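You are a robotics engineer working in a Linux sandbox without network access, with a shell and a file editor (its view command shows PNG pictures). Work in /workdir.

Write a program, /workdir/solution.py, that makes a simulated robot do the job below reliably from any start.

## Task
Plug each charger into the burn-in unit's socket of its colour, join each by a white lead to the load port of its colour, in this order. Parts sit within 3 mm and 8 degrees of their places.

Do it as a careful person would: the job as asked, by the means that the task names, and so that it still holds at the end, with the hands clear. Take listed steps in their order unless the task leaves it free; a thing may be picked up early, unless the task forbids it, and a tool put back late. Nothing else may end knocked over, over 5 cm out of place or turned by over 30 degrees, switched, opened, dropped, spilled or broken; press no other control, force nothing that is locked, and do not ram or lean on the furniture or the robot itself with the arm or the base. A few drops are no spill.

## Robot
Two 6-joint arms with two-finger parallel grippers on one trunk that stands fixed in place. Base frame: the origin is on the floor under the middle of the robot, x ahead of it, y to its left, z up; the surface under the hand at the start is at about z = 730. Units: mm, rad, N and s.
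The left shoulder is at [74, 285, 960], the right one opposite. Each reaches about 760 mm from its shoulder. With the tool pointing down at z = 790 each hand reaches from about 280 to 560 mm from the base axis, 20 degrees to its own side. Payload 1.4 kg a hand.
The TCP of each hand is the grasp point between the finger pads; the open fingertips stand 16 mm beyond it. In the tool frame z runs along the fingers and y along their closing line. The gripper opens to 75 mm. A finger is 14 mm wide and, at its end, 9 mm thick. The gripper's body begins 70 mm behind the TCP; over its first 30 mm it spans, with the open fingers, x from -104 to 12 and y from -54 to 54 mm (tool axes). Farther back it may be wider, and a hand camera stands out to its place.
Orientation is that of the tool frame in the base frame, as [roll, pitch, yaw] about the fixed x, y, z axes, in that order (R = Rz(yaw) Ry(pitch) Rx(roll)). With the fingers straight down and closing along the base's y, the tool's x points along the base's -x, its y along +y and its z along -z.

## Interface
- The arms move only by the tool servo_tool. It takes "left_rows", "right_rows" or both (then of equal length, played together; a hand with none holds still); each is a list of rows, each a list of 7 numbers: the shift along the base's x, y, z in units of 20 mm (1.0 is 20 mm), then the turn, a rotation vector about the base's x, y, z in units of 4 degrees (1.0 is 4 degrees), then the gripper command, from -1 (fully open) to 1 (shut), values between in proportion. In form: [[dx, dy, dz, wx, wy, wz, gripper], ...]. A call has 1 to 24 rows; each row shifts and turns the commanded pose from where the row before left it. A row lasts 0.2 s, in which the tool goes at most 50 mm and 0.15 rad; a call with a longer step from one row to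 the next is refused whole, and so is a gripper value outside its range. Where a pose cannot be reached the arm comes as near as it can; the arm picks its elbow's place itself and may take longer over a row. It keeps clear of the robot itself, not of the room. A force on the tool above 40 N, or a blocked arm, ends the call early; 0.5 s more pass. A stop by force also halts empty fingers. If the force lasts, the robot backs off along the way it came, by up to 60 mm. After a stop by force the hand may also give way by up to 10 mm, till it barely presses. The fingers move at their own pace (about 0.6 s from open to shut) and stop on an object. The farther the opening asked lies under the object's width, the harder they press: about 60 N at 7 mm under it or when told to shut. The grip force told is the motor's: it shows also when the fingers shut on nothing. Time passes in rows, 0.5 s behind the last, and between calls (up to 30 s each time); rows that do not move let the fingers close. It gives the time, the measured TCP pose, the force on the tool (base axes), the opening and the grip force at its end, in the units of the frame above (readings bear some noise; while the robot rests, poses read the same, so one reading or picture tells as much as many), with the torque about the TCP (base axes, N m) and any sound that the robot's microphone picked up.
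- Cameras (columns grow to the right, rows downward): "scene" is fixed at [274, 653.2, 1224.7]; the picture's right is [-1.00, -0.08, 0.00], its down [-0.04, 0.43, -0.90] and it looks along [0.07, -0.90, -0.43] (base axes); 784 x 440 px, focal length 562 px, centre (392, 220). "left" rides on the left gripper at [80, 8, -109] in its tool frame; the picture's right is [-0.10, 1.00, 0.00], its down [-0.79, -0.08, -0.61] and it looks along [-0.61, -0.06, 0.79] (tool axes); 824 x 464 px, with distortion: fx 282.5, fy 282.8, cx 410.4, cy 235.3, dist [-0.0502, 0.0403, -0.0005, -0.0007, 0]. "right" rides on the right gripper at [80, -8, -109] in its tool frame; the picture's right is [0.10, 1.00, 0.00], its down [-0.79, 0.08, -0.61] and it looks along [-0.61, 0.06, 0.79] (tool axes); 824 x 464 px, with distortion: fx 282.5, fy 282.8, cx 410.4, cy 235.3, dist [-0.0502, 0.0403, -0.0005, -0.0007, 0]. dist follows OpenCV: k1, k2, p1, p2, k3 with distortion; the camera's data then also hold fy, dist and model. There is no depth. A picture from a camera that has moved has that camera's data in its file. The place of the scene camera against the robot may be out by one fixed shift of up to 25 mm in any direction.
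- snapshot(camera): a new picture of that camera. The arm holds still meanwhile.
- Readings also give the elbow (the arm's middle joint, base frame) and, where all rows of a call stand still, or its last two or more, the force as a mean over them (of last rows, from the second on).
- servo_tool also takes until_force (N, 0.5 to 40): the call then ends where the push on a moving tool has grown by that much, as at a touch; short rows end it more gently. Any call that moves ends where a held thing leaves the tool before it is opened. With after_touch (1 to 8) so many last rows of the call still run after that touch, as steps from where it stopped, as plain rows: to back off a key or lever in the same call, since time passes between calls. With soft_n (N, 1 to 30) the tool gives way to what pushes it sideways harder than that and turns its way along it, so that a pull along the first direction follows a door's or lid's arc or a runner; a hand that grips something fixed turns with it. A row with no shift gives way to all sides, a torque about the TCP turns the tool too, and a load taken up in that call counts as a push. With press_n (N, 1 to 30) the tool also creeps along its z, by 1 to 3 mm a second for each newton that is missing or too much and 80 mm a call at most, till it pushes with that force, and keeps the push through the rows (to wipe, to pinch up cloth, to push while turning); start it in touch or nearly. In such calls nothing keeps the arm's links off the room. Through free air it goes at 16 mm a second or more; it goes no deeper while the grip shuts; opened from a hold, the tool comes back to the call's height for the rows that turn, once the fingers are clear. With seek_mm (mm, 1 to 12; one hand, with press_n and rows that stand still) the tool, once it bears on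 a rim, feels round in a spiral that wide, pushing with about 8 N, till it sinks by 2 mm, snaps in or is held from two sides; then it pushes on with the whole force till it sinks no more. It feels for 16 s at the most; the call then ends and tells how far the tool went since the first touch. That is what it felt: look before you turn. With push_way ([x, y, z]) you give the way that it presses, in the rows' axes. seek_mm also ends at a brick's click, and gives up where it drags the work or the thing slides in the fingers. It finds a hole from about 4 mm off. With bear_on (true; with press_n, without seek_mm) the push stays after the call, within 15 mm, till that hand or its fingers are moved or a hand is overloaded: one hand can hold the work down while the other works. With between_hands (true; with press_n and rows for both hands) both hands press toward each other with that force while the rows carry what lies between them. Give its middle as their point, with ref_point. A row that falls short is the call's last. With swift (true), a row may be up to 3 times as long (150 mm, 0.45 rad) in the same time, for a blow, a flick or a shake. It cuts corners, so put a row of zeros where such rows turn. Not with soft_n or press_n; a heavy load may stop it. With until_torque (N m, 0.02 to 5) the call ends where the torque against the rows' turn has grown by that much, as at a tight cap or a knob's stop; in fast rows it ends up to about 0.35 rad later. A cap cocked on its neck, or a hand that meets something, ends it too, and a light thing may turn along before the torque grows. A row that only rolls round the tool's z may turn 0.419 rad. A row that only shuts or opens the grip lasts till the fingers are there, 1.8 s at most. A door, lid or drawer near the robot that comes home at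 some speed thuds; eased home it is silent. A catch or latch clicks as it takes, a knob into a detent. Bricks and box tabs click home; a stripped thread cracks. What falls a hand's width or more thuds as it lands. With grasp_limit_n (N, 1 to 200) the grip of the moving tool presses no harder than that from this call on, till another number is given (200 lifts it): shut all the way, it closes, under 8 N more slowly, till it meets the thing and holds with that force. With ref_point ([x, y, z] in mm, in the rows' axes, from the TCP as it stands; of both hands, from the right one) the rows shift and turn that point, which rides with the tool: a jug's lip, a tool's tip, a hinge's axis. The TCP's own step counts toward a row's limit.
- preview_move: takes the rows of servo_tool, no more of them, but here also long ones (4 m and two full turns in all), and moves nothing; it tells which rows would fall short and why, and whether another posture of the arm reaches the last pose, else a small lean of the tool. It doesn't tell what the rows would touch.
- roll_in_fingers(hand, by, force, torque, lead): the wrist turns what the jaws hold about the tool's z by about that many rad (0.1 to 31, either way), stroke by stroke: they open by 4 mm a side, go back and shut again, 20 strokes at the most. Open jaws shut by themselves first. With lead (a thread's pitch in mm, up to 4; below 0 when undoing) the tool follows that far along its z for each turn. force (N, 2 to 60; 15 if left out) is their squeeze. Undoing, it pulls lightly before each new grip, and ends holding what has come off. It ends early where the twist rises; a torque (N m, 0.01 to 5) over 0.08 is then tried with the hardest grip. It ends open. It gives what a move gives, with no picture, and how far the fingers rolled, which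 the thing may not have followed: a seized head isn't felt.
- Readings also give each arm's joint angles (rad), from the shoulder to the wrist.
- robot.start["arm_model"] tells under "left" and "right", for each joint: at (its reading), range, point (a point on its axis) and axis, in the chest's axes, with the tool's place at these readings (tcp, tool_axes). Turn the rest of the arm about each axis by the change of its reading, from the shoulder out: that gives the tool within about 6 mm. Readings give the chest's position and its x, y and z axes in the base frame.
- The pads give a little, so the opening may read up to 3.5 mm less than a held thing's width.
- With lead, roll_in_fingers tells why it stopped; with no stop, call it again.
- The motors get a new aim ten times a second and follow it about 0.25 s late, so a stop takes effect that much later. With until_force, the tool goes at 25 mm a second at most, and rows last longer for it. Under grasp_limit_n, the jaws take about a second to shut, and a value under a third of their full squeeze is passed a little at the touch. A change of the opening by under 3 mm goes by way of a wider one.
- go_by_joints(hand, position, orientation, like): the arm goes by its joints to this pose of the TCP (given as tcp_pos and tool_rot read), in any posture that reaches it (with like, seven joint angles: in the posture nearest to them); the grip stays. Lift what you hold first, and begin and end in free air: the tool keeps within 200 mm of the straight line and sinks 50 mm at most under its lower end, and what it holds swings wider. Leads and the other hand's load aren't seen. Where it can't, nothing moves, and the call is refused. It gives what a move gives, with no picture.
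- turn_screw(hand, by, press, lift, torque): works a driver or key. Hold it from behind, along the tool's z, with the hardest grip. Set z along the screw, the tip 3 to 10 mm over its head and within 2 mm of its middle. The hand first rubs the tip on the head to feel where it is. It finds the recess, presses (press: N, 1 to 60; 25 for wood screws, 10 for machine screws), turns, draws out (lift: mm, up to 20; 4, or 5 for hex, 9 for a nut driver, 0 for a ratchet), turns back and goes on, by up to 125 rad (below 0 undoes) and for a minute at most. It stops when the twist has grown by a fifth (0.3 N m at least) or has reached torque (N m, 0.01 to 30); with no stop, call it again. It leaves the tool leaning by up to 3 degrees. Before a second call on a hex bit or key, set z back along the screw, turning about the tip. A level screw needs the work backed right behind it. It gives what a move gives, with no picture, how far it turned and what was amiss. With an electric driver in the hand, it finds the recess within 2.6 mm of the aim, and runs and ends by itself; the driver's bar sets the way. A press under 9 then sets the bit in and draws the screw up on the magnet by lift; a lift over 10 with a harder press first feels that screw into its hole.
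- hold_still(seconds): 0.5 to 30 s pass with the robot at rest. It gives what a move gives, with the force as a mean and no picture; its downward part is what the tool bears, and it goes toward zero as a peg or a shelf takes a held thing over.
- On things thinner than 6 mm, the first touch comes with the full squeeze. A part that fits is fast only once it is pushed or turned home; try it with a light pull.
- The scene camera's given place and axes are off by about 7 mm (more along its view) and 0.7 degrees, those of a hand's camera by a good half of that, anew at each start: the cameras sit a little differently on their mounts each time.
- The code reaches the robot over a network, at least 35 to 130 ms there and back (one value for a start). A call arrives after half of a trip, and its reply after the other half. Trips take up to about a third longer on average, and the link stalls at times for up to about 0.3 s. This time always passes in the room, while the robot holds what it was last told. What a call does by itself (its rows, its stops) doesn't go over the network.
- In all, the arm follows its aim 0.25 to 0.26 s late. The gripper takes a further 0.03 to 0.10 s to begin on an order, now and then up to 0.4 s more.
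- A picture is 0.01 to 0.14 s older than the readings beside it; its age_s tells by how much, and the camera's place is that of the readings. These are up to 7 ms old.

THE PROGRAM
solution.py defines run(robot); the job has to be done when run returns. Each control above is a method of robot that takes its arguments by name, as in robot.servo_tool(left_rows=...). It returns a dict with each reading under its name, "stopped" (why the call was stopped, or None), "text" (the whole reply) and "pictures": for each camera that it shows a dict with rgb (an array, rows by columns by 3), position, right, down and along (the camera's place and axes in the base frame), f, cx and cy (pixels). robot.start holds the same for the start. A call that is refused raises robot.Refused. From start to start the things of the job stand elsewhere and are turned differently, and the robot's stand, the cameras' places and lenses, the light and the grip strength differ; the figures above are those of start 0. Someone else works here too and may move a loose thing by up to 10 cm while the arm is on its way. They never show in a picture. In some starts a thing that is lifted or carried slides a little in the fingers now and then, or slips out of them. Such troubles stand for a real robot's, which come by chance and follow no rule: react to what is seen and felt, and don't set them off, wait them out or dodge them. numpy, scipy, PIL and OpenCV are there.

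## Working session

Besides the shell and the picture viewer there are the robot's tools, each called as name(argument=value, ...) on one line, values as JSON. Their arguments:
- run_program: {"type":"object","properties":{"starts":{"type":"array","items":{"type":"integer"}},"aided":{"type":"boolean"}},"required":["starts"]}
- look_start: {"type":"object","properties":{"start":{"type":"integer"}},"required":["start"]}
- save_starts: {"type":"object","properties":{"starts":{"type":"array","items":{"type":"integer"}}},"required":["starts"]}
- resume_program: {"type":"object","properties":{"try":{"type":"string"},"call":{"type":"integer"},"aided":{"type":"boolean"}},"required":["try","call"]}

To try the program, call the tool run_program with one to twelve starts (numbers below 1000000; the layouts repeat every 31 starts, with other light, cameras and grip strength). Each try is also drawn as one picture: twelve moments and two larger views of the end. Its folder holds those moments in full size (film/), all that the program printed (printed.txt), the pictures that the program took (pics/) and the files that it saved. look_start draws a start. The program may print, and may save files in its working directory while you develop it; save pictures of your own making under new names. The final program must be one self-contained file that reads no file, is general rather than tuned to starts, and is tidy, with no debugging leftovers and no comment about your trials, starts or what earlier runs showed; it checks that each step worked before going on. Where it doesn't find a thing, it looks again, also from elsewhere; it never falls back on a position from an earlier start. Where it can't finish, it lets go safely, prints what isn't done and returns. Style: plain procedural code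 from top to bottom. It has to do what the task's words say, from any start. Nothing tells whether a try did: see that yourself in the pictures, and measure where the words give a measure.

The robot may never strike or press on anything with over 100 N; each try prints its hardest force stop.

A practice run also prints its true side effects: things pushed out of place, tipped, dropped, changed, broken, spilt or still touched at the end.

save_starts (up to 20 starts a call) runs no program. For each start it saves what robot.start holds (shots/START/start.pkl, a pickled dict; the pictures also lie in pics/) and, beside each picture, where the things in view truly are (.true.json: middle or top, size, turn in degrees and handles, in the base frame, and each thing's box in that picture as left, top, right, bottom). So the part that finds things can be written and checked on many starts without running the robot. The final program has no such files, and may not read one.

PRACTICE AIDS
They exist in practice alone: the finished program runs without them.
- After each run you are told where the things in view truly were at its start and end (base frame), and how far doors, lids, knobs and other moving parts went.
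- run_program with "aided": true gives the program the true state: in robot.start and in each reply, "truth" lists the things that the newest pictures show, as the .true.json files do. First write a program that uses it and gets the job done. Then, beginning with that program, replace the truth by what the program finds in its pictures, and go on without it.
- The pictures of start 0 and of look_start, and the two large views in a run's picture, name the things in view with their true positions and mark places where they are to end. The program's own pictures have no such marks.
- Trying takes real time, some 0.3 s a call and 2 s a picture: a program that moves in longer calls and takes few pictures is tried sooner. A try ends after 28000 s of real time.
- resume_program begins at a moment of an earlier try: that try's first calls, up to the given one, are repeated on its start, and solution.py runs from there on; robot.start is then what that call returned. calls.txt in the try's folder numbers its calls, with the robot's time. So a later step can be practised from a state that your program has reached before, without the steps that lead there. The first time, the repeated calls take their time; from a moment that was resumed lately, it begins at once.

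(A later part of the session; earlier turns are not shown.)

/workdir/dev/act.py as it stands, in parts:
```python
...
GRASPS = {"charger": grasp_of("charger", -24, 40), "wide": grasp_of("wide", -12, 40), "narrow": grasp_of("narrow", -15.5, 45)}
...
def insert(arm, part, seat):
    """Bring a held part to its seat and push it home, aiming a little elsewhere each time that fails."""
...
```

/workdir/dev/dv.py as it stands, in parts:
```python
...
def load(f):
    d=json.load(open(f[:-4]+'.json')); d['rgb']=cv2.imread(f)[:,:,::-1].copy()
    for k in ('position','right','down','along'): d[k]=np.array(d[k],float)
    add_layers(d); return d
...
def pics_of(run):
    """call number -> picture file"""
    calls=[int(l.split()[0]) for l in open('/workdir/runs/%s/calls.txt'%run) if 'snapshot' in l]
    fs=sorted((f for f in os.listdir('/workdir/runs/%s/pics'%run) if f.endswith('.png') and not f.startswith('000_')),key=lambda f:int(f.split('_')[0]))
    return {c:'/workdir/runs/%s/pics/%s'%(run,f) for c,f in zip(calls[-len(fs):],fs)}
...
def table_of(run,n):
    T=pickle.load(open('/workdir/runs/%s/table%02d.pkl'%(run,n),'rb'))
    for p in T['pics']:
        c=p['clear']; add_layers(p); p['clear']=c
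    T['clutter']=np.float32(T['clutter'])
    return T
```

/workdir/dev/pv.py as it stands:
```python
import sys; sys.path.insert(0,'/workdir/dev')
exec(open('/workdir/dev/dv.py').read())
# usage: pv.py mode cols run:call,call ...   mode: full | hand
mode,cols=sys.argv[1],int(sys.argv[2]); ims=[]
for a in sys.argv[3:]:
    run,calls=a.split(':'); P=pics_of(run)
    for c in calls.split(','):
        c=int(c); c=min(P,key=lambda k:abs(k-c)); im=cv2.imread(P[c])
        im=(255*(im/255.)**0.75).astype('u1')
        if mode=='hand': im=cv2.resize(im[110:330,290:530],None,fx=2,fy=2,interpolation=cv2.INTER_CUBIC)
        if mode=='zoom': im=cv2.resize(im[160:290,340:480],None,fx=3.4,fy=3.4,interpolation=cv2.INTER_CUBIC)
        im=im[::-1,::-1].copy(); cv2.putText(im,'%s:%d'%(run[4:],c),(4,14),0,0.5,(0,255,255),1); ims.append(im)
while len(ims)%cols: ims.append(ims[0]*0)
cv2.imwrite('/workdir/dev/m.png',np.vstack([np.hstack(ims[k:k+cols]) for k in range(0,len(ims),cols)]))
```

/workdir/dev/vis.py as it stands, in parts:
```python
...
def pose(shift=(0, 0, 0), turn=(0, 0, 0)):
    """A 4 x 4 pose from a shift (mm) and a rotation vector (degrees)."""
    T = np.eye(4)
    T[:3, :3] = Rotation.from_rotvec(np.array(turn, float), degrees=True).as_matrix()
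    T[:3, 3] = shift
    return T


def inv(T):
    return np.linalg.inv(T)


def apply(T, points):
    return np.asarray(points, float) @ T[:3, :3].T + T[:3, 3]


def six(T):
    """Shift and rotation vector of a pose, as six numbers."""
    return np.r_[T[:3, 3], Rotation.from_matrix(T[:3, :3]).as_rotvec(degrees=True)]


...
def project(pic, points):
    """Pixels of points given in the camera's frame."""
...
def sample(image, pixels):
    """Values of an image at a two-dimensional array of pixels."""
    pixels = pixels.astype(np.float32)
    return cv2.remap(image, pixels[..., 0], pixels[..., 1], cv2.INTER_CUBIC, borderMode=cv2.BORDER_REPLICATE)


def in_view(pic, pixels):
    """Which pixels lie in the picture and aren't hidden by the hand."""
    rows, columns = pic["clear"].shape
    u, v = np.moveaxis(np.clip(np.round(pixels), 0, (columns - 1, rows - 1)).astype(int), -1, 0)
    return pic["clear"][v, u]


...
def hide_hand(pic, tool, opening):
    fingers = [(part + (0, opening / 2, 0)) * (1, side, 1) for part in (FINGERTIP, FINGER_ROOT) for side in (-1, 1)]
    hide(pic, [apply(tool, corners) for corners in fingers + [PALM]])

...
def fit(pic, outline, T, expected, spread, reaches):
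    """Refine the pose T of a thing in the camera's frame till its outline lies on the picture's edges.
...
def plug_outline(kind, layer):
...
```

View /workdir/dev/m.png

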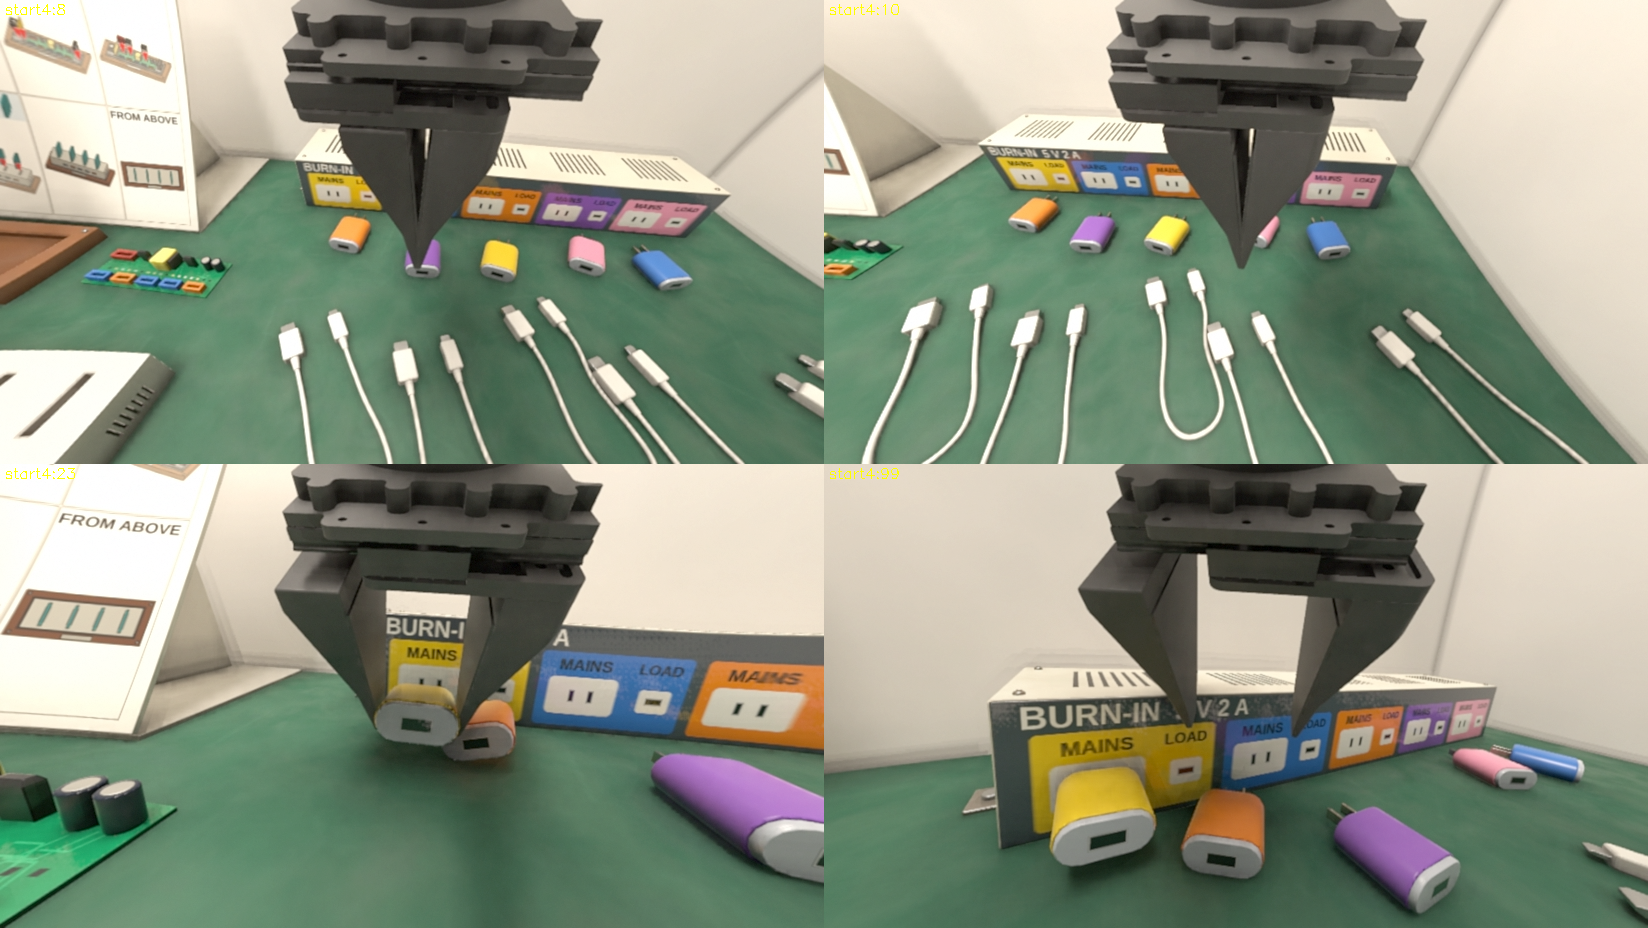

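```bash
cd /workdir && cat > dev/t25.py <<'E'
import pickle,collections,sys
for s in (0,1,2,3,4,6):
    st,log=pickle.load(open('/workdir/runs/015_start%d/log.pkl'%s,'rb'))
    print(s,[(n,name[:3],r['heard']) for n,(name,k,r) in enumerate(log,1) if r.get('heard')])
print([l for l in log[77][2]['text'].split('\n') if 'ear' in l], log[5][2].keys())
E
python dev/t25.py; awk '$1>=662 && $1<=685' runs/015_start1/out.txt | cut -c1-150;  awk '$1>=815 && $1<=840' runs/015_start6/out.txt | cut -c1-150; awk '$1>=268 && $1<=300' runs/015_start0/out.txt | cut -c1-150
```

```text
0 [(55, 'ser', 'snap'), (102, 'ser', 'snap'), (134, 'ser', 'snap'), (215, 'ser', 'snap'), (250, 'ser', 'snap'), (279, 'ser', 'snap'), (293, 'ser', 'pop'), (302, 'ser', 'snap'), (316, 'ser', 'pop'), (329, 'ser', 'snap'), (621, 'ser', 'snap'), (649, 'ser', 'snap'), (675, 'ser', 'snap'), (701, 'ser', 'snap'), (731, 'ser', 'snap'), (761, 'ser', 'snap')]
1 [(58, 'ser', 'snap'), (90, 'ser', 'snap'), (122, 'ser', 'snap'), (181, 'ser', 'snap'), (215, 'ser', 'snap'), (264, 'ser', 'snap'), (370, 'ser', 'snap'), (398, 'ser', 'snap'), (428, 'ser', 'snap'), (434, 'ser', 'pop'), (463, 'ser', 'snap'), (511, 'ser', 'snap'), (559, 'ser', 'snap'), (589, 'ser', 'snap'), (643, 'ser', 'snap')]
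2 [(53, 'ser', 'snap'), (89, 'ser', 'snap'), (125, 'ser', 'snap'), (183, 'ser', 'snap'), (220, 'ser', 'snap'), (248, 'ser', 'snap'), (396, 'ser', 'snap'), (424, 'ser', 'snap'), (470, 'ser', 'snap'), (512, 'ser', 'snap'), (780, 'ser', 'snap'), (1022, 'ser', 'snap'), (1051, 'ser', 'snap')]
3 [(55, 'ser', 'snap'), (147, 'ser', 'snap'), (189, 'ser', 'snap'), (247, 'ser', 'snap'), (284, 'ser', 'snap'), (320, 'ser', 'snap'), (380, 'ser', 'snap'), (408, 'ser', 'snap'), (436, 'ser', 'snap'), (464, 'ser', 'snap'), (496, 'ser', 'snap'), (524, 'ser', 'snap'), (554, 'ser', 'snap'), (581, 'ser', 'snap'), (700, 'ser', 'snap')]
4 [(80, 'ser', 'snap')]
6 [(86, 'ser', 'pop'), (111, 'ser', 'snap'), (194, 'ser', 'snap'), (334, 'ser', 'snap'), (372, 'ser', 'snap'), (412, 'ser', 'snap'), (440, 'ser', 'snap'), (546, 'ser', 'snap'), (574, 'ser', 'snap'), (682, 'ser', 'snap'), (708, 'ser', 'snap'), (760, 'ser', 'snap'), (789, 'ser', 'snap')]
[] dict_keys(['stopped', 'text', 'taken', 'truth', 'pictures'])
665  in hand q0.96 U0.60 4.2 [ 0.8 -1.1 -0.3] -> [ 0.4  0.1 -2.6  0.  -0.4 -0. ] 15.5 wi[413, 45, 776] y1.0 t69 [41.7 19.6]
667   tip U0.62 5.0 [-11.5   3.6   1.3   0.6   0.4  -0.8] F [-1.9 -2.3  0. ] wi[441, 51, 760] y-1.0 t88 snap
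669   tip U0.60 3.1 [ 2.9  0.4 -0.6  0.3 -0.6 -0.7] F [-5.  -0.1 -0.9] wi[456, 47, 758] y-1.0 t88 
671   tip U0.61 1.8 [ 8.9 -0.4  0.4  0.4 -1.  -1.2] F [-11.   -3.   -2.2] wi[461, 47, 759] y-1.0 t88 
673   tip U0.59 0.2 [10.8 -0.4  0.2  0.2 -0.7 -1.1] F [-15.   -2.8  -1.5] wi[462, 46, 759] y-1.0 t88 
675   tip U0.60 2.3 [ 9.9 -0.2  0.2 -0.1 -0.8 -0.7] F [-14.3  -0.7  -0.6] wi[462, 47, 759] y-1.0 t88 
677   tip U0.62 2.0 [ 9.7 -0.2  0.2 -0.1 -1.  -0.4] F [-18.6  -1.7  -2.3] wi[462, 47, 759] y-1.0 t88 
679   tip U0.61 0.6 [ 9.4 -0.1 -0.2 -0.  -1.2 -0.2] F [-16.6   0.4  -1.9] wi[462, 47, 758] y-1.0 t88 
681   tip U0.61 0.3 [ 9.9 -0.1 -0.2 -0.1 -1.2 -0.3] F [-21.2  -6.3  -1.3] wi[462, 47, 759] y-1.0 t88 
683   tip U0.61 0.5 [ 9.5 -0.2  0.  -0.2 -1.2 -0.2] F [-21.2  -3.7  -2.2] wi[462, 46, 759] y-1.0 t88 
816  in hand q0.90 U0.59 6.9 [ 2.2 -3.3 -0.3] -> [ 1.2 -0.1 -3.9 -0.  -1.6  0. ] 11.6 na[503, 44, 770] y-1.0 t69 [32.5 19.3]
818   tip U0.53 4.9 [-8.   1.3  4.9  0.2 -0.2  1.1] F [-1.8  1.4  0.5] na[537, 49, 763] y1.0 t88 snap
820   tip U0.54 2.3 [ 4.3 -0.8  3.   0.2 -1.2  1.3] F [-6.1 -0.9  0. ] na[549, 46, 761] y1.0 t89 
822   tip U0.52 1.9 [ 4.8 -1.2  2.3  0.7 -0.8  1. ] F [-20.1   2.3   4.8] na[549, 46, 760] y1.0 t88 
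824   tip U0.52 2.2 [ 9.4  0.3  1.   0.1 -1.4  1.2] F [-9.6 -0.8 -6.5] na[554, 48, 758] y1.0 t86 
826   tip U0.52 1.5 [ 9.2  0.3  1.1  0.2 -1.5  1.2] F [-16.    2.9  -4.6] na[554, 48, 758] y1.0 t86 
828   tip U0.52 1.5 [ 9.3  0.3  1.1  0.3 -1.6  1.2] F [-21.7   3.8  -3.7] na[554, 48, 758] y1.0 t86 
830   tip U0.51 0.2 [ 9.3  0.3  1.1  0.3 -1.6  1.2] F [-21.7   4.4  -4.2] na[554, 48, 758] y1.0 t86 
832   tip U0.53 0.4 [ 9.3  0.3  1.1  0.4 -1.6  1.1] F [-15.6   0.5  -2.9] na[554, 48, 758] y1.0 t86 
268  pick U0.70 1.0 q0.62 [-170.9 -208.7    2.8  -23.3] off [ 1.8 -2.6  0.3 -0.  -0.4 -1.8] F [-5.3  1.   5.9] 
272  in hand q0.75 U0.64 7.2 [-1.9  0.   0.3] -> [-2.1  0.1 -0.7  0.   0.2 -0. ] 15.5  [46.8 20.7]
274   tip U0.62 3.7 [-5.7 -1.8 -4.8 -0.4  0.   0.2] F [0.2 0.4 1.1] pi[556, -320, 757] y0.0 t90 snap
276   tip U0.64 3.5 [-0.9  0.4 -1.7 -0.7  0.2  0.2] F [-9.8  0.1  1.7] pi[556, -320, 756] y0.0 t91 
278   tip U0.62 0.4 [-0.6 -0.1 -0.3 -0.6  0.2  0.2] F [-11.9   0.3   0.7] pi[556, -320, 757] y0.0 t90 
280   tip U0.66 1.6 [ 2.8 -0.1  1.1 -0.6 -0.9  0.2] F [-11.4  -1.2  -3.6] pi[556, -320, 758] y0.0 t88 snap
282   tip U0.65 0.4 [ 3.8 -0.1  0.8 -0.6 -0.6  0.2] F [-16.5   0.7   0.3] pi[556, -320, 758] y0.0 t88 snap
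284   tip U0.63 1.8 [ 4.  -0.2  0.1 -0.6 -0.6  0.1] F [-19.5   0.7  -0.7] pi[556, -320, 757] y0.0 t89 snap
286   tip U0.63 1.9 [ 4.1 -0.2 -0.2 -0.6 -0.9  0. ] F [-19.7   0.8  -1. ] pi[556, -320, 757] y0.0 t89 snap
288   tip U0.62 0.7 [ 4.4 -0.2 -0.9 -0.5 -0.9  0. ] F [-23.6   0.1   0.9] pi[556, -320, 757] y0.0 t90 snap
290   tip U0.62 0.7 [ 4.5 -0.2 -0.9 -0.5 -0.8  0. ] F [-22.    0.4  -0.2] pi[556, -320, 757] y0.0 t90 snap
295  in hand q0.70 U0.66 10.9 [-2.1 -0.7  0.2] -> [-0.8  0.  -0.3  0.  -1.8 -0. ] 15.5  [49.7 18.3]
297   tip U0.62 3.5 [-5.1 -0.8 -2.9 -0.7 -0.1  0.7] F [-1.5 -0.6  0.1] pi[555, -320, 758] y0.0 t88 snappop
299   tip U0.62 3.9 [-3.3 -0.3 -4.7 -0.5  0.5  0.6] F [-10.3  -0.2  -1. ] pi[555, -320, 757] y0.0 t91 
```

```bash
cd /workdir && awk '$1>=260 && $1<=269' runs/015_start0/out.txt | cut -c1-150; awk '$1>=796 && $1<=812' runs/015_start0/out.txt | cut -c1-150;  awk '$1>=868 && $1<=875' runs/015_start0/out.txt | cut -c1-150; echo; awk '($1>=692 && $1<=699) || ($1>=746 && $1<=751)|| ($1>=888 && $1<=893)' runs/015_start1/out.txt | cut -c1-150; python dev/pv.py full 2 015_start0:771,796,804,872 015_start1:697,749
```

```text
261 t=515 SURVEY ['U0.75 5.0', 'U0.75 4.8']
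264  pick U0.76 10.4 q0.79 [-170.4 -210.     4.9  -24.9] off [ 0.2  4.5 57.2  0.1 -0.5  1.4] F [-0.8 -0.1  1.1] 
266  pick U0.70 1.1 q0.70 [-171.7 -209.     3.6  -24. ] off [ 0.7  0.7 15.7 -0.1 -0.2 -1. ] F [0.1 0.7 0.9] 
267    STOP right stopped in row 18 (right hand): the force on the tool changed by as much as was asked; the commanded pose now lies on the row's line
268  pick U0.70 1.0 q0.62 [-170.9 -208.7    2.8  -23.3] off [ 1.8 -2.6  0.3 -0.  -0.4 -1.8] F [-5.3  1.   5.9] 
796 t=1664 SURVEY ['U0.66 5.1', 'U0.71 5.2']
800  pick U0.58 2.0 q0.86 [-122.   175.5    5.4  -12.4] off [-3.6 -0.6 67.5  0.5  0.1 -1.9] F [-0.9  0.2  1.7] wi[435, 66, 736] y-12.0 t88
802  pick U0.60 0.7 q0.90 [-121.7  175.4    4.8  -12.3] off [-0.6 -0.  14.7  0.1  0.1 -0. ] F [-1.1  0.5  1.2] wi[435, 66, 736] y-12.0 t88
803    STOP left stops so far: 5, the hardest at 70 N | stopped in row 5 (left hand): the force on the tool changed by as much as was asked; the comma
804  pick U0.60 1.4 q0.82 [-121.4  175.3    4.8  -12.3] off [-1.  -0.3 11.   0.6 -0.2  0.1] F [-3.9  0.6  4.7] wi[435, 66, 736] y-12.0 t87
806  pick U0.60 1.2 q0.85 [-121.8  175.5    4.7  -12.8] off [ 1.   0.8 13.3 -0.  -0.5  0.9] F [ 1.4 -1.4 -1.9] wi[435, 66, 736] y-13.0 t88
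807    STOP left stops so far: 5, the hardest at 70 N | stopped in row 6 (left hand): the force on the tool changed by as much as was asked; the comma
808  pick U0.60 1.2 q0.82 [-120.9  175.     4.7  -13.4] off [-1.6  0.2 11.2 -0.2  0.1  1.2] F [-3.3  1.   2.6] wi[435, 66, 736] y-13.0 t88
810  pick U0.59 1.0 q0.91 [-121.1  175.2    4.5  -13.3] off [-0.8  0.1 11.9 -0.3 -0.1  0.7] F [ 1.4 -1.1 -1.4] wi[435, 66, 736] y-13.0 t88
811    STOP left stops so far: 5, the hardest at 70 N | stopped in row 6 (left hand): the force on the tool changed by as much as was asked; the comma
812  pick U0.58 1.0 q0.86 [-121.1  175.3    4.7  -14. ] off [ 1.8 -1.6 12.3 -0.5 -0.5  0.7] F [-0.7  0.   0.1] wi[436, 67, 736] y-14.0 t88
868 t=1777 SURVEY ['U0.57 15.6', 'U0.65 5.5', 'U0.71 2.6', 'U0.71 3.9', 'U0.63 7.8']
874  pick U0.42 15.7 q0.40 [-113.3  192.2   11.4  -17.5] off [ -3.8 -17.6  60.5  -0.4   0.6  -2.3] F [-0.7 -0.6  1.3] wi[436, 67, 736] y-16.0 t87

692 t=1341 SURVEY ['U0.60 2.4', 'U0.63 4.1']
695  pick U0.60 3.8 q0.78 [-101.8  251.8    5.    78.5] off [ 2.  -4.  70.  -0.5 -1.  -2.4] F [-0.3  0.   1.5] na[415, 76, 735] y78.0 t90
697  pick U0.61 0.5 q0.29 [-102.7  252.2    5.1   79.9] off [-1.5  2.1 13.  -0.1 -0.  -0.5] F [-1.8 -1.7  0.9] na[415, 76, 735] y78.0 t90
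746 t=1449 SURVEY ['U0.62 2.5', 'U0.59 1.4', 'U0.62 2.2', 'U0.62 1.4', 'U0.62 2.1']
749  pick U0.61 3.9 q0.27 [-100.   123.9    5.   -24.5] off [-2.1  9.8 68.4  0.2  0.   3. ] F [ 0.1 -0.2  1. ] na[406, -30, 738] y-8.0 t79
888 t=1752 SURVEY ['U0.58 3.6', 'U0.63 1.6']
891  pick U0.57 4.9 q0.19 [-100.1  152.3    5.1  -20.8] off [-15.1   3.2  61.9  -0.2   0.7   2.4] F [0.2 0.4 0.3] na[395, -1, 740] y-8.0 t71
```

View /workdir/dev/m.png

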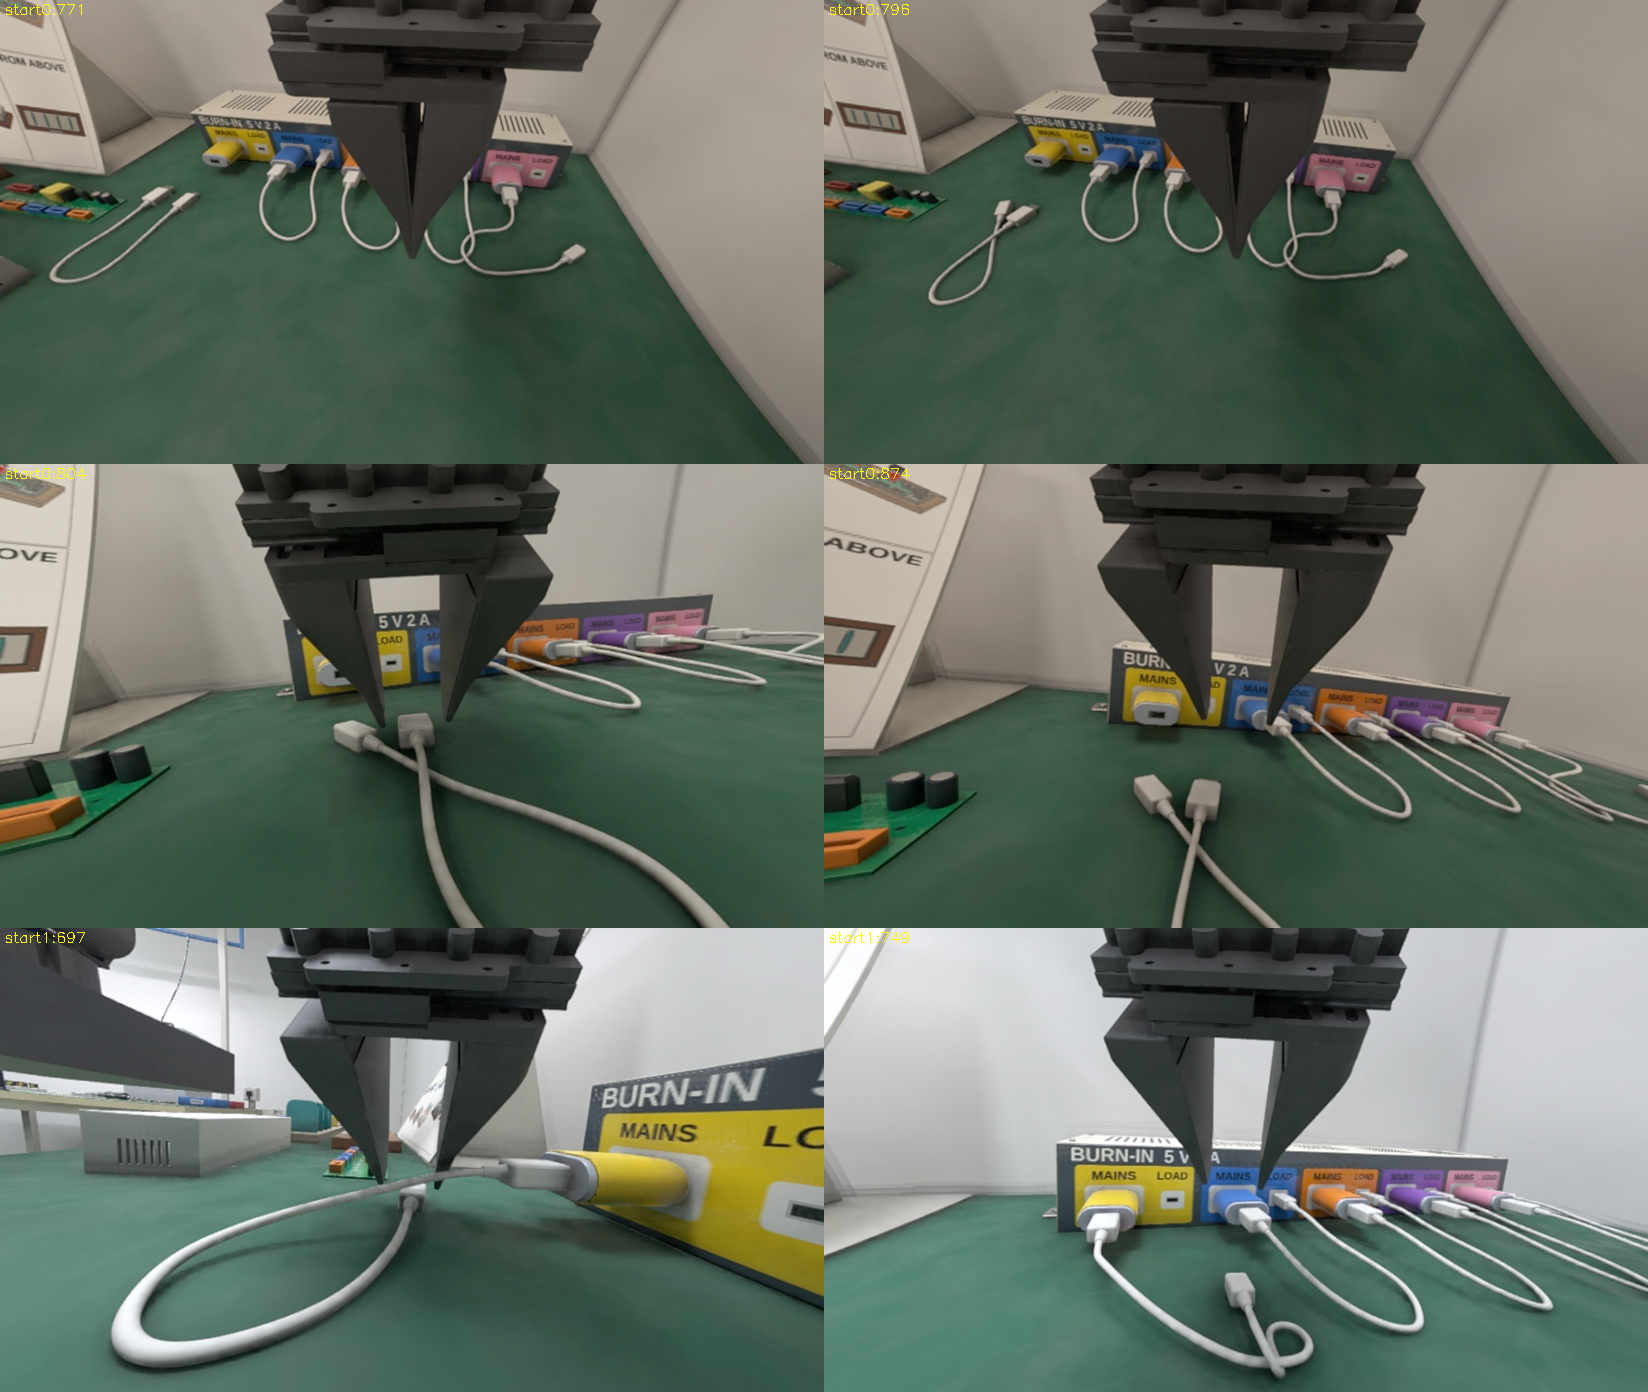

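```bash
cd /workdir && awk '($1>=40 && $1<=134) || /gripped|search/' runs/015_start6/out.txt | sed -n 2,52p | cut -c1-165 | grep -v "^  " | head -44; grep "table #" runs/015_start6/out.txt | sed -n 3,4p | cut -c1-150; python dev/pv.py hand 4 015_start6:48,50,66,76,88,101,128,133
```

```text
41  pick U1.00 4.2 q0.97 [-68.7 158.5  10.2  22.4] off [-3.4  5.8 68.3  1.1  0.9  2.3] F [-0.8 -0.2  0.8] or[489, 42, 740] y22.0 t90
43  pick U0.99 0.9 q0.94 [-69.  158.4  10.3  22.4] off [ 0.3 -1.2 24.9 -0.7  0.1  0.7] F [-0.4  0.4  2.2] or[489, 42, 740] y22.0 t90
44    STOP right stopped in row 15 (right hand): the force on the tool changed by as much as was asked; the commanded pose now lies on the row's line, as far along a
45  pick U0.92 1.0 q0.80 [-69.4 158.4  10.4  22.4] off [ 0.6 -1.3  2.1 -0.2 -0.3  0.3] F [-3.1 -2.9  5.3] or[489, 42, 740] y22.0 t90
49  in hand q0.92 U0.96 3.3 [-0.6 -0.6  0.4] -> [-2.5 -0.  -4.9  0.   2.8 -0. ] 37.2 or[501, -112, 777] y-1.0 t70 [42.1 20.5]
51   tip U0.90 3.3 [-10.6   1.9   0.8   0.5   0.8  -0.4] F [-2.  -1.9  0.2] or[531, -110, 757] y-1.0 t87 
53   tip U0.90 3.0 [-1.2 -0.8 -1.8  0.3  0.8  0. ] F [-11.1  -0.8   0.6] or[540, -113, 754] y0.0 t86 
55   tip U0.89 0.3 [ 3.1  0.1  3.   0.5  0.  -0.1] F [-5.6 -0.9 -3.1] or[545, -112, 759] y-1.0 t87 
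57   tip U0.89 1.5 [ 8.2  0.2  2.9  0.6 -0.5 -0.1] F [-10.2  -2.1  -4.1] or[550, -112, 758] y-1.0 t87 
59   tip U0.89 0.2 [ 9.7  0.1  2.8  0.1  0.3 -0.1] F [-18.   -3.4   2.2] or[551, -112, 758] y-1.0 t87 
61   tip U0.89 1.6 [10.   0.2  2.8  0.1  0.  -0.1] F [-20.7  -2.8   2.1] or[551, -112, 758] y-1.0 t87 
63   tip U0.88 1.8 [10.4  0.2  2.8  0.1 -0.1 -0.1] F [-24.6  -3.2  -0.6] or[552, -112, 758] y-1.0 t87 
65   tip U0.89 0.4 [10.8  0.2  2.8  0.1 -0.1 -0.1] F [-24.8  -3.8   0. ] or[552, -112, 758] y-1.0 t87 
67   tip U0.88 0.2 [11.4  0.2  2.9  0.2 -0.4 -0.1] F [-22.9  -2.5  -1.4] or[553, -112, 758] y-1.0 t87 
69   tip U0.89 0.2 [12.   0.2  2.8  0.2 -0.3 -0.2] F [-23.4  -3.3   0.3] or[553, -112, 758] y-1.0 t87 
71   tip U0.89 0.3 [12.5  0.2  2.8  0.2 -0.3 -0.2] F [-22.3  -3.5  -0.9] or[554, -112, 758] y-1.0 t87 
73   tip U0.90 0.4 [13.1  0.1  2.9  0.2 -0.4 -0.2] F [-26.3  -3.9   1. ] or[554, -112, 758] y-1.0 t87 
75   tip U0.89 0.4 [13.7  0.2  2.8  0.2 -0.4 -0.2] F [-23.2  -1.5  -1. ] or[555, -112, 758] y-1.0 t87 
78    STOP right stops so far: 1, the hardest at 42 N | stopped in row 5 (right hand): the force on the tool passed its limit at 42 N (the readings are from after th
80    STOP right stops so far: 2, the hardest at 47 N | stopped in row 3 (right hand): the force on the tool passed its limit at 47 N (the readings are from after th
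81  in hand q0.60 U0.90 8.2 [-2.5 -4.9  2.8] -> [-1.4 -0.  -9.7 -0.   6.9 -0. ] 37.2 or[551, -112, 760] y0.0 t83 [35.8 -2.6]
83   tip U0.89 0.9 [ 5.  -0.1 11.7  0.7 -2.9 -1.8] F [-1.3 -2.1  1.1] or[549, -111, 761] y-2.0 t82 
85   tip U0.86 3.2 [ 2.8  0.6  1.8  0.3 -3.8 -1.5] F [-6.3 -0.5  2. ] or[547, -111, 755] y-2.0 t94 
87   tip U0.89 0.8 [ -4.1   5.7 -10.1   0.8  -1.8  -0. ] F [-7.4 -1.   1.7] or[540, -106, 744] y-1.0 t92 pop
89   tip U0.88 0.4 [-4.3 -0.  -2.2  0.6 -2.  -0.2] F [-10.3  -2.7  -0.5] or[540, -112, 752] y-1.0 t92 pop
91   tip U0.88 1.2 [-4.3  0.1 -1.8  0.8 -2.6 -0.2] F [-8.2  0.5 -0.6] or[540, -112, 752] y-1.0 t93 pop
93   tip U0.88 1.5 [-4.2  0.3 -1.5  0.7 -3.  -0.1] F [-16.3  -1.4  -1.1] or[540, -112, 752] y-1.0 t93 pop
95   tip U0.88 1.1 [-4.2  0.5 -1.4  0.5 -3.   0. ] F [-23.1  -3.6   0.9] or[540, -112, 753] y-1.0 t93 pop
98  in hand q0.77 U0.96 6.6 [-1.4 -9.7  6.9] -> [ -1.4  -0.2 -11.2   0.    6.9   0.1] 37.1 or[505, -111, 775] y-1.0 t71 [42.1 19.7]
100   tip U0.90 3.1 [-10.2  -0.9  -0.2   0.5   0.9  -0.4] F [-1.5 -0.8  0.6] or[534, -113, 756] y-1.0 t90 pop
102   tip U0.89 3.3 [ 1.3  0.3  0.9  0.4  0.7 -0.2] F [-7.8 -0.1 -1.8] or[545, -111, 757] y-1.0 t90 
104   tip U0.90 1.4 [ 5.2  0.2  1.9  0.5 -0.  -0.2] F [-8.9 -2.2 -4.6] or[549, -111, 758] y-1.0 t89 
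106   tip U0.89 1.2 [ 7.5  0.2  1.8  0.2  0.3 -0.1] F [-16.   -2.1   0.5] or[551, -112, 758] y-1.0 t88 
108   tip U0.89 0.5 [ 7.5  0.2  1.8  0.1  0.5 -0.1] F [-16.   -3.5   2.6] or[552, -112, 758] y-1.0 t88 
110   tip U0.89 1.4 [ 7.8  0.3  1.8  0.1  0.3 -0.1] F [-16.1   0.1   0.1] or[552, -112, 758] y-1.0 t88 
112   tip U0.89 1.6 [10.7  0.2  2.5  0.4 -0.5 -0.2] F [-18.2  -1.9  -4.8] or[555, -112, 758] y-1.0 t88 snap
114   tip U0.89 0.4 [11.6  0.2  2.5  0.1 -0.1  0. ] F [-26.1  -4.9   0.3] or[556, -112, 758] y-1.0 t88 snap
116   tip U0.89 0.2 [11.6  0.2  2.3 -0.1 -0.   0.1] F [-27.   -4.4   0.5] or[556, -112, 758] y-1.0 t88 snap
118   tip U0.89 0.5 [11.7  0.2  2.2 -0.1 -0.   0.2] F [-24.8  -2.5   2.3] or[556, -112, 758] y-1.0 t88 snap
120   tip U0.88 0.3 [11.7  0.2  2.1 -0.1 -0.   0.2] F [-28.2  -3.8   1.1] or[556, -112, 758] y-1.0 t88 snap
123    STOP right stops so far: 3, the hardest at 47 N | stopped in row 6 (right hand): the force on the tool passed its limit at 40 N (the readings are from after t
125    STOP right stops so far: 4, the hardest at 47 N | stopped in row 2 (right hand): the force on the tool passed its limit at 40 N (the readings are from after t
126  in hand q0.45 U0.89 8.7 [ -1.4 -11.2   6.9] -> [ -5.7  -0.6 -17.4  -0.    1.1   0.2] 17.1 or[553, -112, 756] y0.0 t92 [ 36.5 -11.4]
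134 t=247 SURVEY ['U0.92 5.7', 'U1.00 3.9']
  table #3 or(-71,376,-178)42 ye(-140,169,0)98 pu(-57,70,19)92 pi(-38,-131,0)96 bl(-57,-231,-20)98 wi(-119,257,8)92 na(-112,216,9)66 wi(-152,120,3)85 
  table #4 or(-69,375,-178)41 ye(-139,169,0)98 pu(-56,69,19)96 pi(-38,-131,0)98 bl(-56,-231,-19)99 wi(-119,257,8)92 na(-112,216,7)82 wi(-152,121,3)95 
```

View /workdir/dev/m.png

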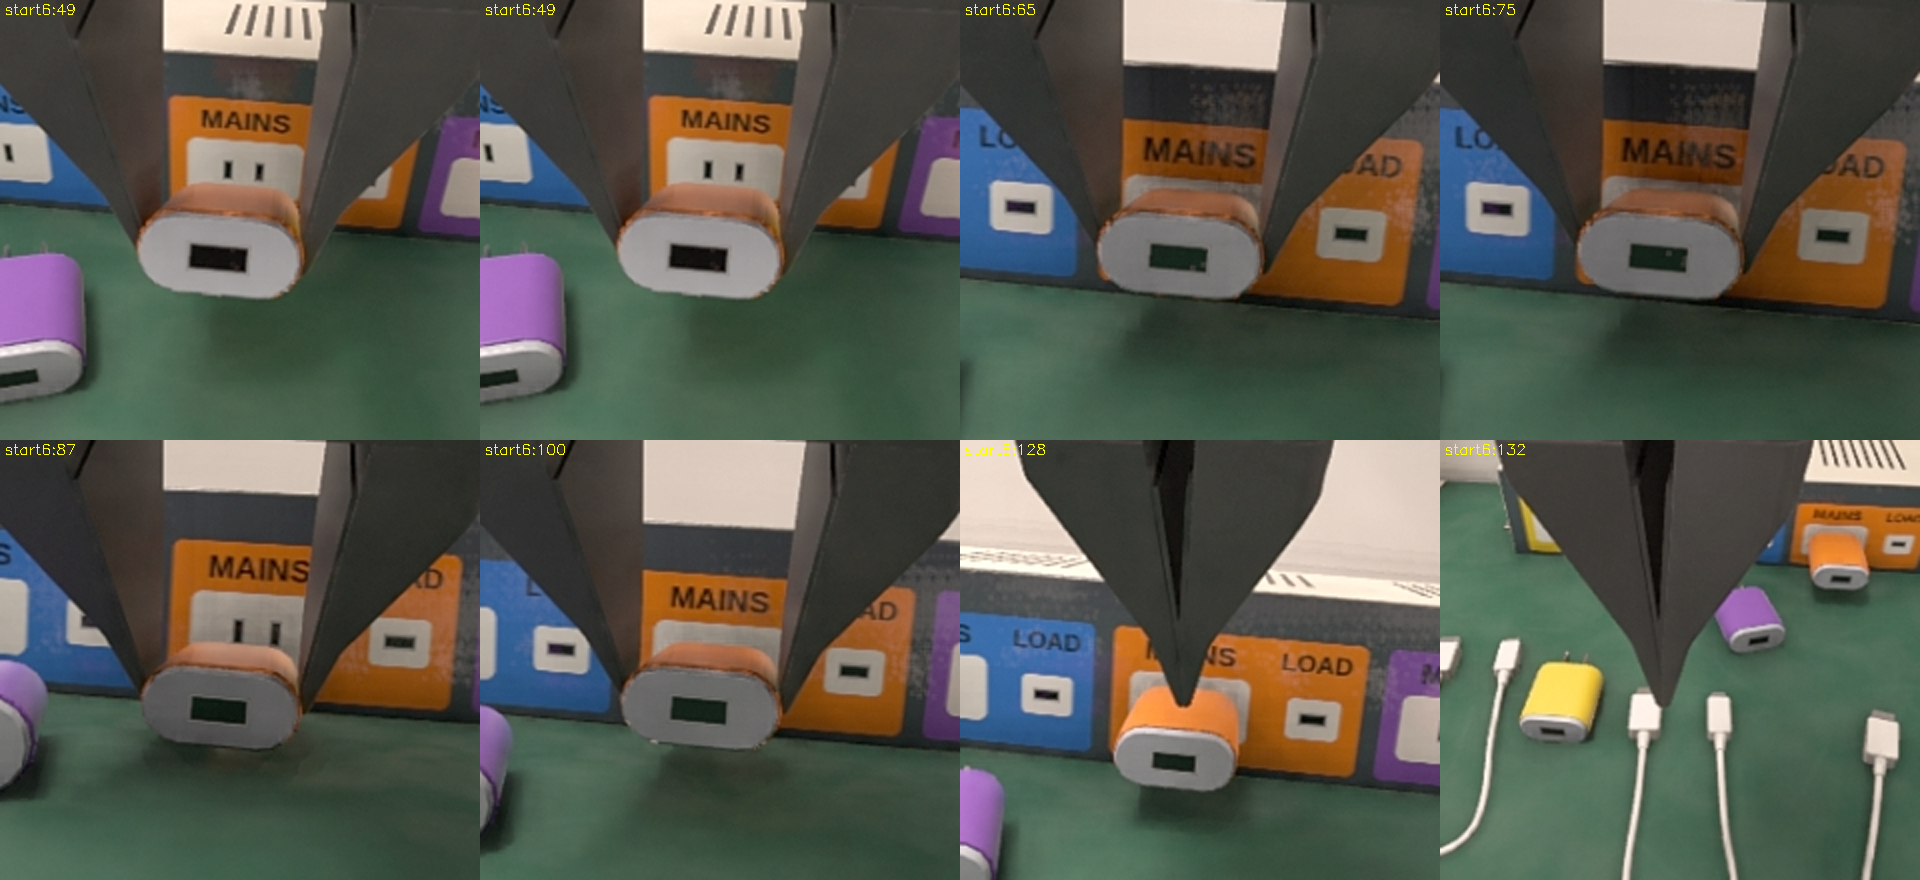

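```bash
cd /workdir && cat > dev/t26.py <<'E'
import sys; sys.path.insert(0,'/workdir/dev')
exec(open('/workdir/dev/dv.py').read())
# hue of each charger in the start pictures (truth boxes) and tables
import collections
def top_hue(pic,thing):
    spots=np.array([[(x,y,z) for x in np.linspace(-34,-8,8) for y,z in ((-16,7),(-10,10),(-4,10),(4,10),(10,10),(16,7))]])
    px=project(pic,apply(inv(pic['camera'])@thing['pose'],spots)); ok=in_view(pic,px)
    hsv=cv2.cvtColor(np.float32(sample(pic['rgb'],px)),cv2.COLOR_RGB2HSV)[ok]
    return np.median(hsv,0) if len(hsv)>20 else None
for r in sorted(os.listdir('/workdir/runs')):
    if not os.path.exists('/workdir/runs/%s/table01.pkl'%r) or r[:3] not in('013','015'): continue
    T=table_of(r,1); ch=sorted([t for t in T['lying'] if t['kind']=='charger'],key=lambda t:-t['pose'][1,3])
    print(r,end=' ')
    for t in ch:
        h=[top_hue(p,t) for p in T['pics']]; h=[x for x in h if x is not None]
        print(t['colour'][:2],'/'.join('%d'%x[0] for x in h),'s%.2f v%d'%tuple(h[0][1:]),end=' | ')
    print()
E
python dev/t26.py; ls shots | head -50 | tr '\n' ' '
```

```text
015_start0 or 24/23 s0.86 v168 | pu 278 s0.53 v116 | ye 44 s0.86 v155 | pi 348 s0.44 v155 | bl 218/219 s0.64 v115 | 
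015_start1 or 27/29 s0.80 v251 | pu 265/266 s0.57 v184 | ye 49/55 s0.79 v218 | pi 333/331 s0.37 v221 | bl 218/219 s0.69 v198 | 
015_start2 or 24/24 s0.85 v238 | pu 281/282 s0.52 v143 | ye 43/45 s0.85 v217 | pi 350 s0.43 v222 | bl 218/219 s0.61 v156 | 
015_start3 or 26/26 s0.85 v197 | pu 272 s0.52 v145 | ye 48/48 s0.85 v175 | pi 346 s0.40 v176 | bl 216/217 s0.61 v139 | 
015_start4 ye 30/32 s0.75 v255 | pu 281 s0.50 v211 | ye 47/59 s0.85 v254 | pi 349 s0.37 v255 | bl 216/216 s0.63 v205 | 
015_start6 or 27 s0.76 v254 | pu 282/281 s0.52 v158 | ye 44/49 s0.83 v238 | pi 348 s0.42 v236 | bl 218/219 s0.61 v175 | 
0 1 10 11 12 13 14 15 16 17 18 19 2 3 31 32 33 34 35 36 37 38 39 4 40 41 42 43 44 45 46 47 48 49 5 50 6 7 8 9 
```

```bash
cd /workdir && cat > dev/t27.py <<'E'
import sys,re; sys.path.insert(0,'/workdir/dev')
exec(open('/workdir/dev/dv.py').read())
np.set_printoptions(precision=1)
def cases(run):
    L=open('/workdir/runs/%s/out.txt'%run).read().split('\n'); P=pics_of(run)
    b=[np.array(re.search(r'\[(.*)\]',l).group(1).split(),float) for l in L if l.startswith('bearings')]
    mounts={'left':pose(b[0][:3],b[0][3:]),'right':pose(b[1][:3],b[1][3:])}; g=None
    for l in L:
        if l.startswith('PLUG IN'): kind,colour=l.split()[2:4]
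        if 'gripped' in l: g=np.array(re.search(r'\[(.*)\]',l).group(1).split(),float)
        if 'in hand' in l and g is not None:
            n=int(l.split()[0]); hand='left' if 'left' in P[n] else 'right'
            op=float(l.split(']')[2].split()[0]); tr=re.search(r' t(\d+)',l)
            yield n,kind,colour,mounts[hand],g,op,P[n],tr and tr.group(1); g=None
if __name__=='__main__':
  for s in (0,1,2,3,6):
    for n,kind,colour,mount,g,op,f,tr in cases('015_start%d'%s):
        if kind!='wide': continue
        pic=load(f); hide_hand(pic,inv(mount),op)
        held=inv(GRASPS[kind])@pose((g[0],0,-2)); e=inv(mount)@held; print(s,n,kind,g[[0,2]],'t',tr,end='  ')
        for layer in ('white','off mat'):
            o=plug_outline(kind,layer)
            T,q=fit(pic,o,e,e,(0.7,0.5,0.7,0.3,0.7,0.3),(3,2,1.5))
            starts=[e@pose((0,0,z),(0,p,0)) for z in range(-6,7,2) for p in (-12,0,12)]
            R=[fit(pic,o,s0,e,(3,0.5,5,0.3,10,0.3),(4,3,2,1.5)) for s0 in starts]; T2,q2=max(R,key=lambda r:r[1])
            print('| %.2f'%q,six(inv(e)@T)[[0,2,4]],'%.2f'%q2,six(inv(e)@T2)[[0,2,4]],end=' ')
        print()
E
python dev/t27.py
```

```text
0 272 wide [-1.9 -0.3] t None  | 0.68 [0.3 1.2 0. ] 0.74 [0.2 1.2 0.4] | 0.85 [ 0.3  1.2 -0. ] 0.85 [ 0.1  1.3 -0.1] 
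0 616 wide [-1.6 -1.5] t 67  | 0.93 [0.3 0.6 0.2] 0.96 [ 1.1  0.5 -0. ] | 0.94 [0.3 0.7 0.2] 1.00 [0.9 0.5 0.2] 
0 670 wide [-0.1 -1.5] t 71  | 0.94 [-0.   0.4 -0.3] 0.98 [ 0.5  0.3 -1.2] | 0.96 [-0.   0.4 -0.3] 1.00 [ 0.4  0.4 -1.2] 
0 726 wide [-0. -2.] t 69  | 1.00 [-0.   0.2 -0.1] 1.00 [-0.   0.2 -0.2] | 1.00 [ 0.   0.2 -0. ] 1.00 [-0.1  0.2 -0.2] 
1 257 wide [-0.6 -2.1] t None  | 0.93 [ 0.   0.4 -0.1] 0.94 [-0.1  0.5 -0.6] | 0.94 [ 0.   0.3 -0.1] 0.94 [-0.2  0.5 -0.6] 
1 391 wide [-0.9 -2. ] t 69  | 0.72 [-0.   0.3 -0.1] 0.87 [-0.4  0.5 -1.4] | 0.72 [-0.   0.3 -0.1] 0.85 [-0.5  0.5 -1.4] 
1 506 wide [-2.1 -2.2] t 71  | 0.80 [-0.1  0.1 -0.2] 0.93 [-0.9  0.4 -1.2] | 0.83 [-0.2  0.1 -0.3] 0.95 [-0.9  0.4 -1.2] 
1 580 wide [-2.1 -2.5] t 71  | 0.91 [-0.1 -0.2  0.1] 0.95 [-0.6 -0.2  0.6] | 0.93 [-0.  -0.2  0.1] 0.97 [-0.7 -0.1  0.4] 
1 665 wide [ 0.8 -2.6] t 69  | 0.96 [-0.3 -0.7 -0.2] 1.00 [-0.9 -0.6 -0.2] | 1.00 [-0.3 -0.7 -0.3] 1.00 [-1.  -0.5 -0.3] 
2 241 wide [ 0.9 -1.5] t None  | 0.92 [0.1 0.4 0. ] 0.98 [ 0.5  0.3 -0.3] | 0.98 [0.1 0.4 0. ] 1.00 [ 0.6  0.3 -0.4] 
2 417 wide [-0.4 -1.6] t 69  | 0.97 [0.1 0.3 0. ] 1.00 [ 0.7  0.2 -0.3] | 0.98 [ 0.1  0.3 -0. ] 1.00 [ 0.6  0.2 -0.3] 
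2 491 wide [ 0.2 -1.7] t 69  | 0.89 [0.1 0.2 0.1] 0.93 [0.7 0.  0. ] | 0.94 [0.1 0.2 0. ] 0.98 [ 0.7  0.1 -0.3] 
2 773 wide [ 0.1 -1.8] t 69  | 0.96 [0.2 0.4 0.1] 0.98 [ 0.8  0.3 -0.2] | 0.96 [0.2 0.4 0.1] 0.98 [ 0.8  0.3 -0.1] 
2 1044 wide [ 0.  -1.9] t 70  | 1.00 [ 0.   0.4 -0.2] 1.00 [ 0.3  0.4 -0.9] | 1.00 [ 0.   0.4 -0.2] 1.00 [ 0.4  0.4 -0.8] 
3 315 wide [-0.6 -0.6] t None  | 0.85 [0.3 1.3 0.1] 0.94 [ 0.5  1.3 -0.1] | 0.89 [0.4 1.3 0.3] 0.91 [0.2 1.4 0.5] 
3 401 wide [-0.8 -1.7] t 70  | 0.93 [ 0.   0.3 -0.3] 0.96 [ 0.5  0.4 -1.5] | 1.00 [ 0.1  0.3 -0.2] 1.00 [ 0.7  0.3 -0.9] 
3 457 wide [ 0.2 -2.5] t 69  | 0.89 [-0.2 -0.4 -0.2] 1.00 [-0.5 -0.3 -0.8] | 0.96 [-0.2 -0.4 -0.2] 0.98 [-0.4 -0.3 -0.6] 
3 517 wide [-0.  -2.5] t 71  | 0.70 [-0.3 -0.5 -0.2] 1.00 [-0.8 -0.3 -2. ] | 0.75 [-0.4 -0.5 -0.3] 1.00 [-0.7 -0.3 -1.9] 
3 576 wide [-1.7 -2.4] t 71  | 0.96 [-0.2 -0.  -0.4] 1.00 [-0.3  0.2 -1.8] | 0.94 [-0.2  0.  -0.4] 1.00 [-0.3  0.2 -1.8] 
6 433 wide [-0.7 -1.7] t None  | 0.96 [-0.1 -0.2 -0.2] 0.98 [ 0.3 -0.2 -0.8] | 0.94 [-0.  -0.1 -0. ] 0.96 [ 0.2 -0.2 -0.1] 
6 567 wide [ 0.6 -2.1] t 70  | 0.94 [-0.1  0.  -0.1] 0.94 [-0.3  0.1 -0.2] | 0.98 [-0.1  0.  -0.1] 0.99 [-0.2  0.1 -0.3] 
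6 703 wide [-0.6 -2.1] t 69  | 0.98 [-0.  -0.2 -0.1] 1.00 [ 0.3 -0.2 -0.4] | 0.98 [-0.1 -0.1 -0.1] 1.00 [ 0.2 -0.2 -0.4] 
6 782 wide [-1.4 -2.1] t 72  | 0.62 [0.1 0.2 0. ] 0.90 [ 0.8  2.4 -6.4] | 0.97 [0.1 0.2 0.1] 0.97 [ 0.8  0.1 -0.1] 
```

```bash
cd /workdir && python dev/pv.py full 2 015_start0:261,264,266,268; grep "table #" runs/015_start0/out.txt | sed -n '1p;9p' | cut -c1-330
```

```text
  table #1 or(-64,149,-31)94 pu(-49,87,3)93 ye(-44,-10,23)98 pi(-40,-128,-3)96 bl(-53,-219,2)96 wi(-94,256,-5)87 na(-99,214,-6)82 wi(-179,132,20)97 na(-164,93,20)90 wi(-156,-23,-9)91 na(-163,-64,-9)93 wi(-164,-105,9)91 na(-159,-147,12)97 wi(-167,-210,-25)98 na(-184,-248,-25)96
  table #9 wi(-94,257,-4)81 na(-98,215,-5)80 wi(-179,132,20)93 na(-163,93,20)75 wi(-156,-23,-9)94 na(-162,-65,-9)92 wi(-164,-106,8)99 na(-159,-148,11)95 wi(-166,-210,-24)95 na(-184,-249,-25)93
```

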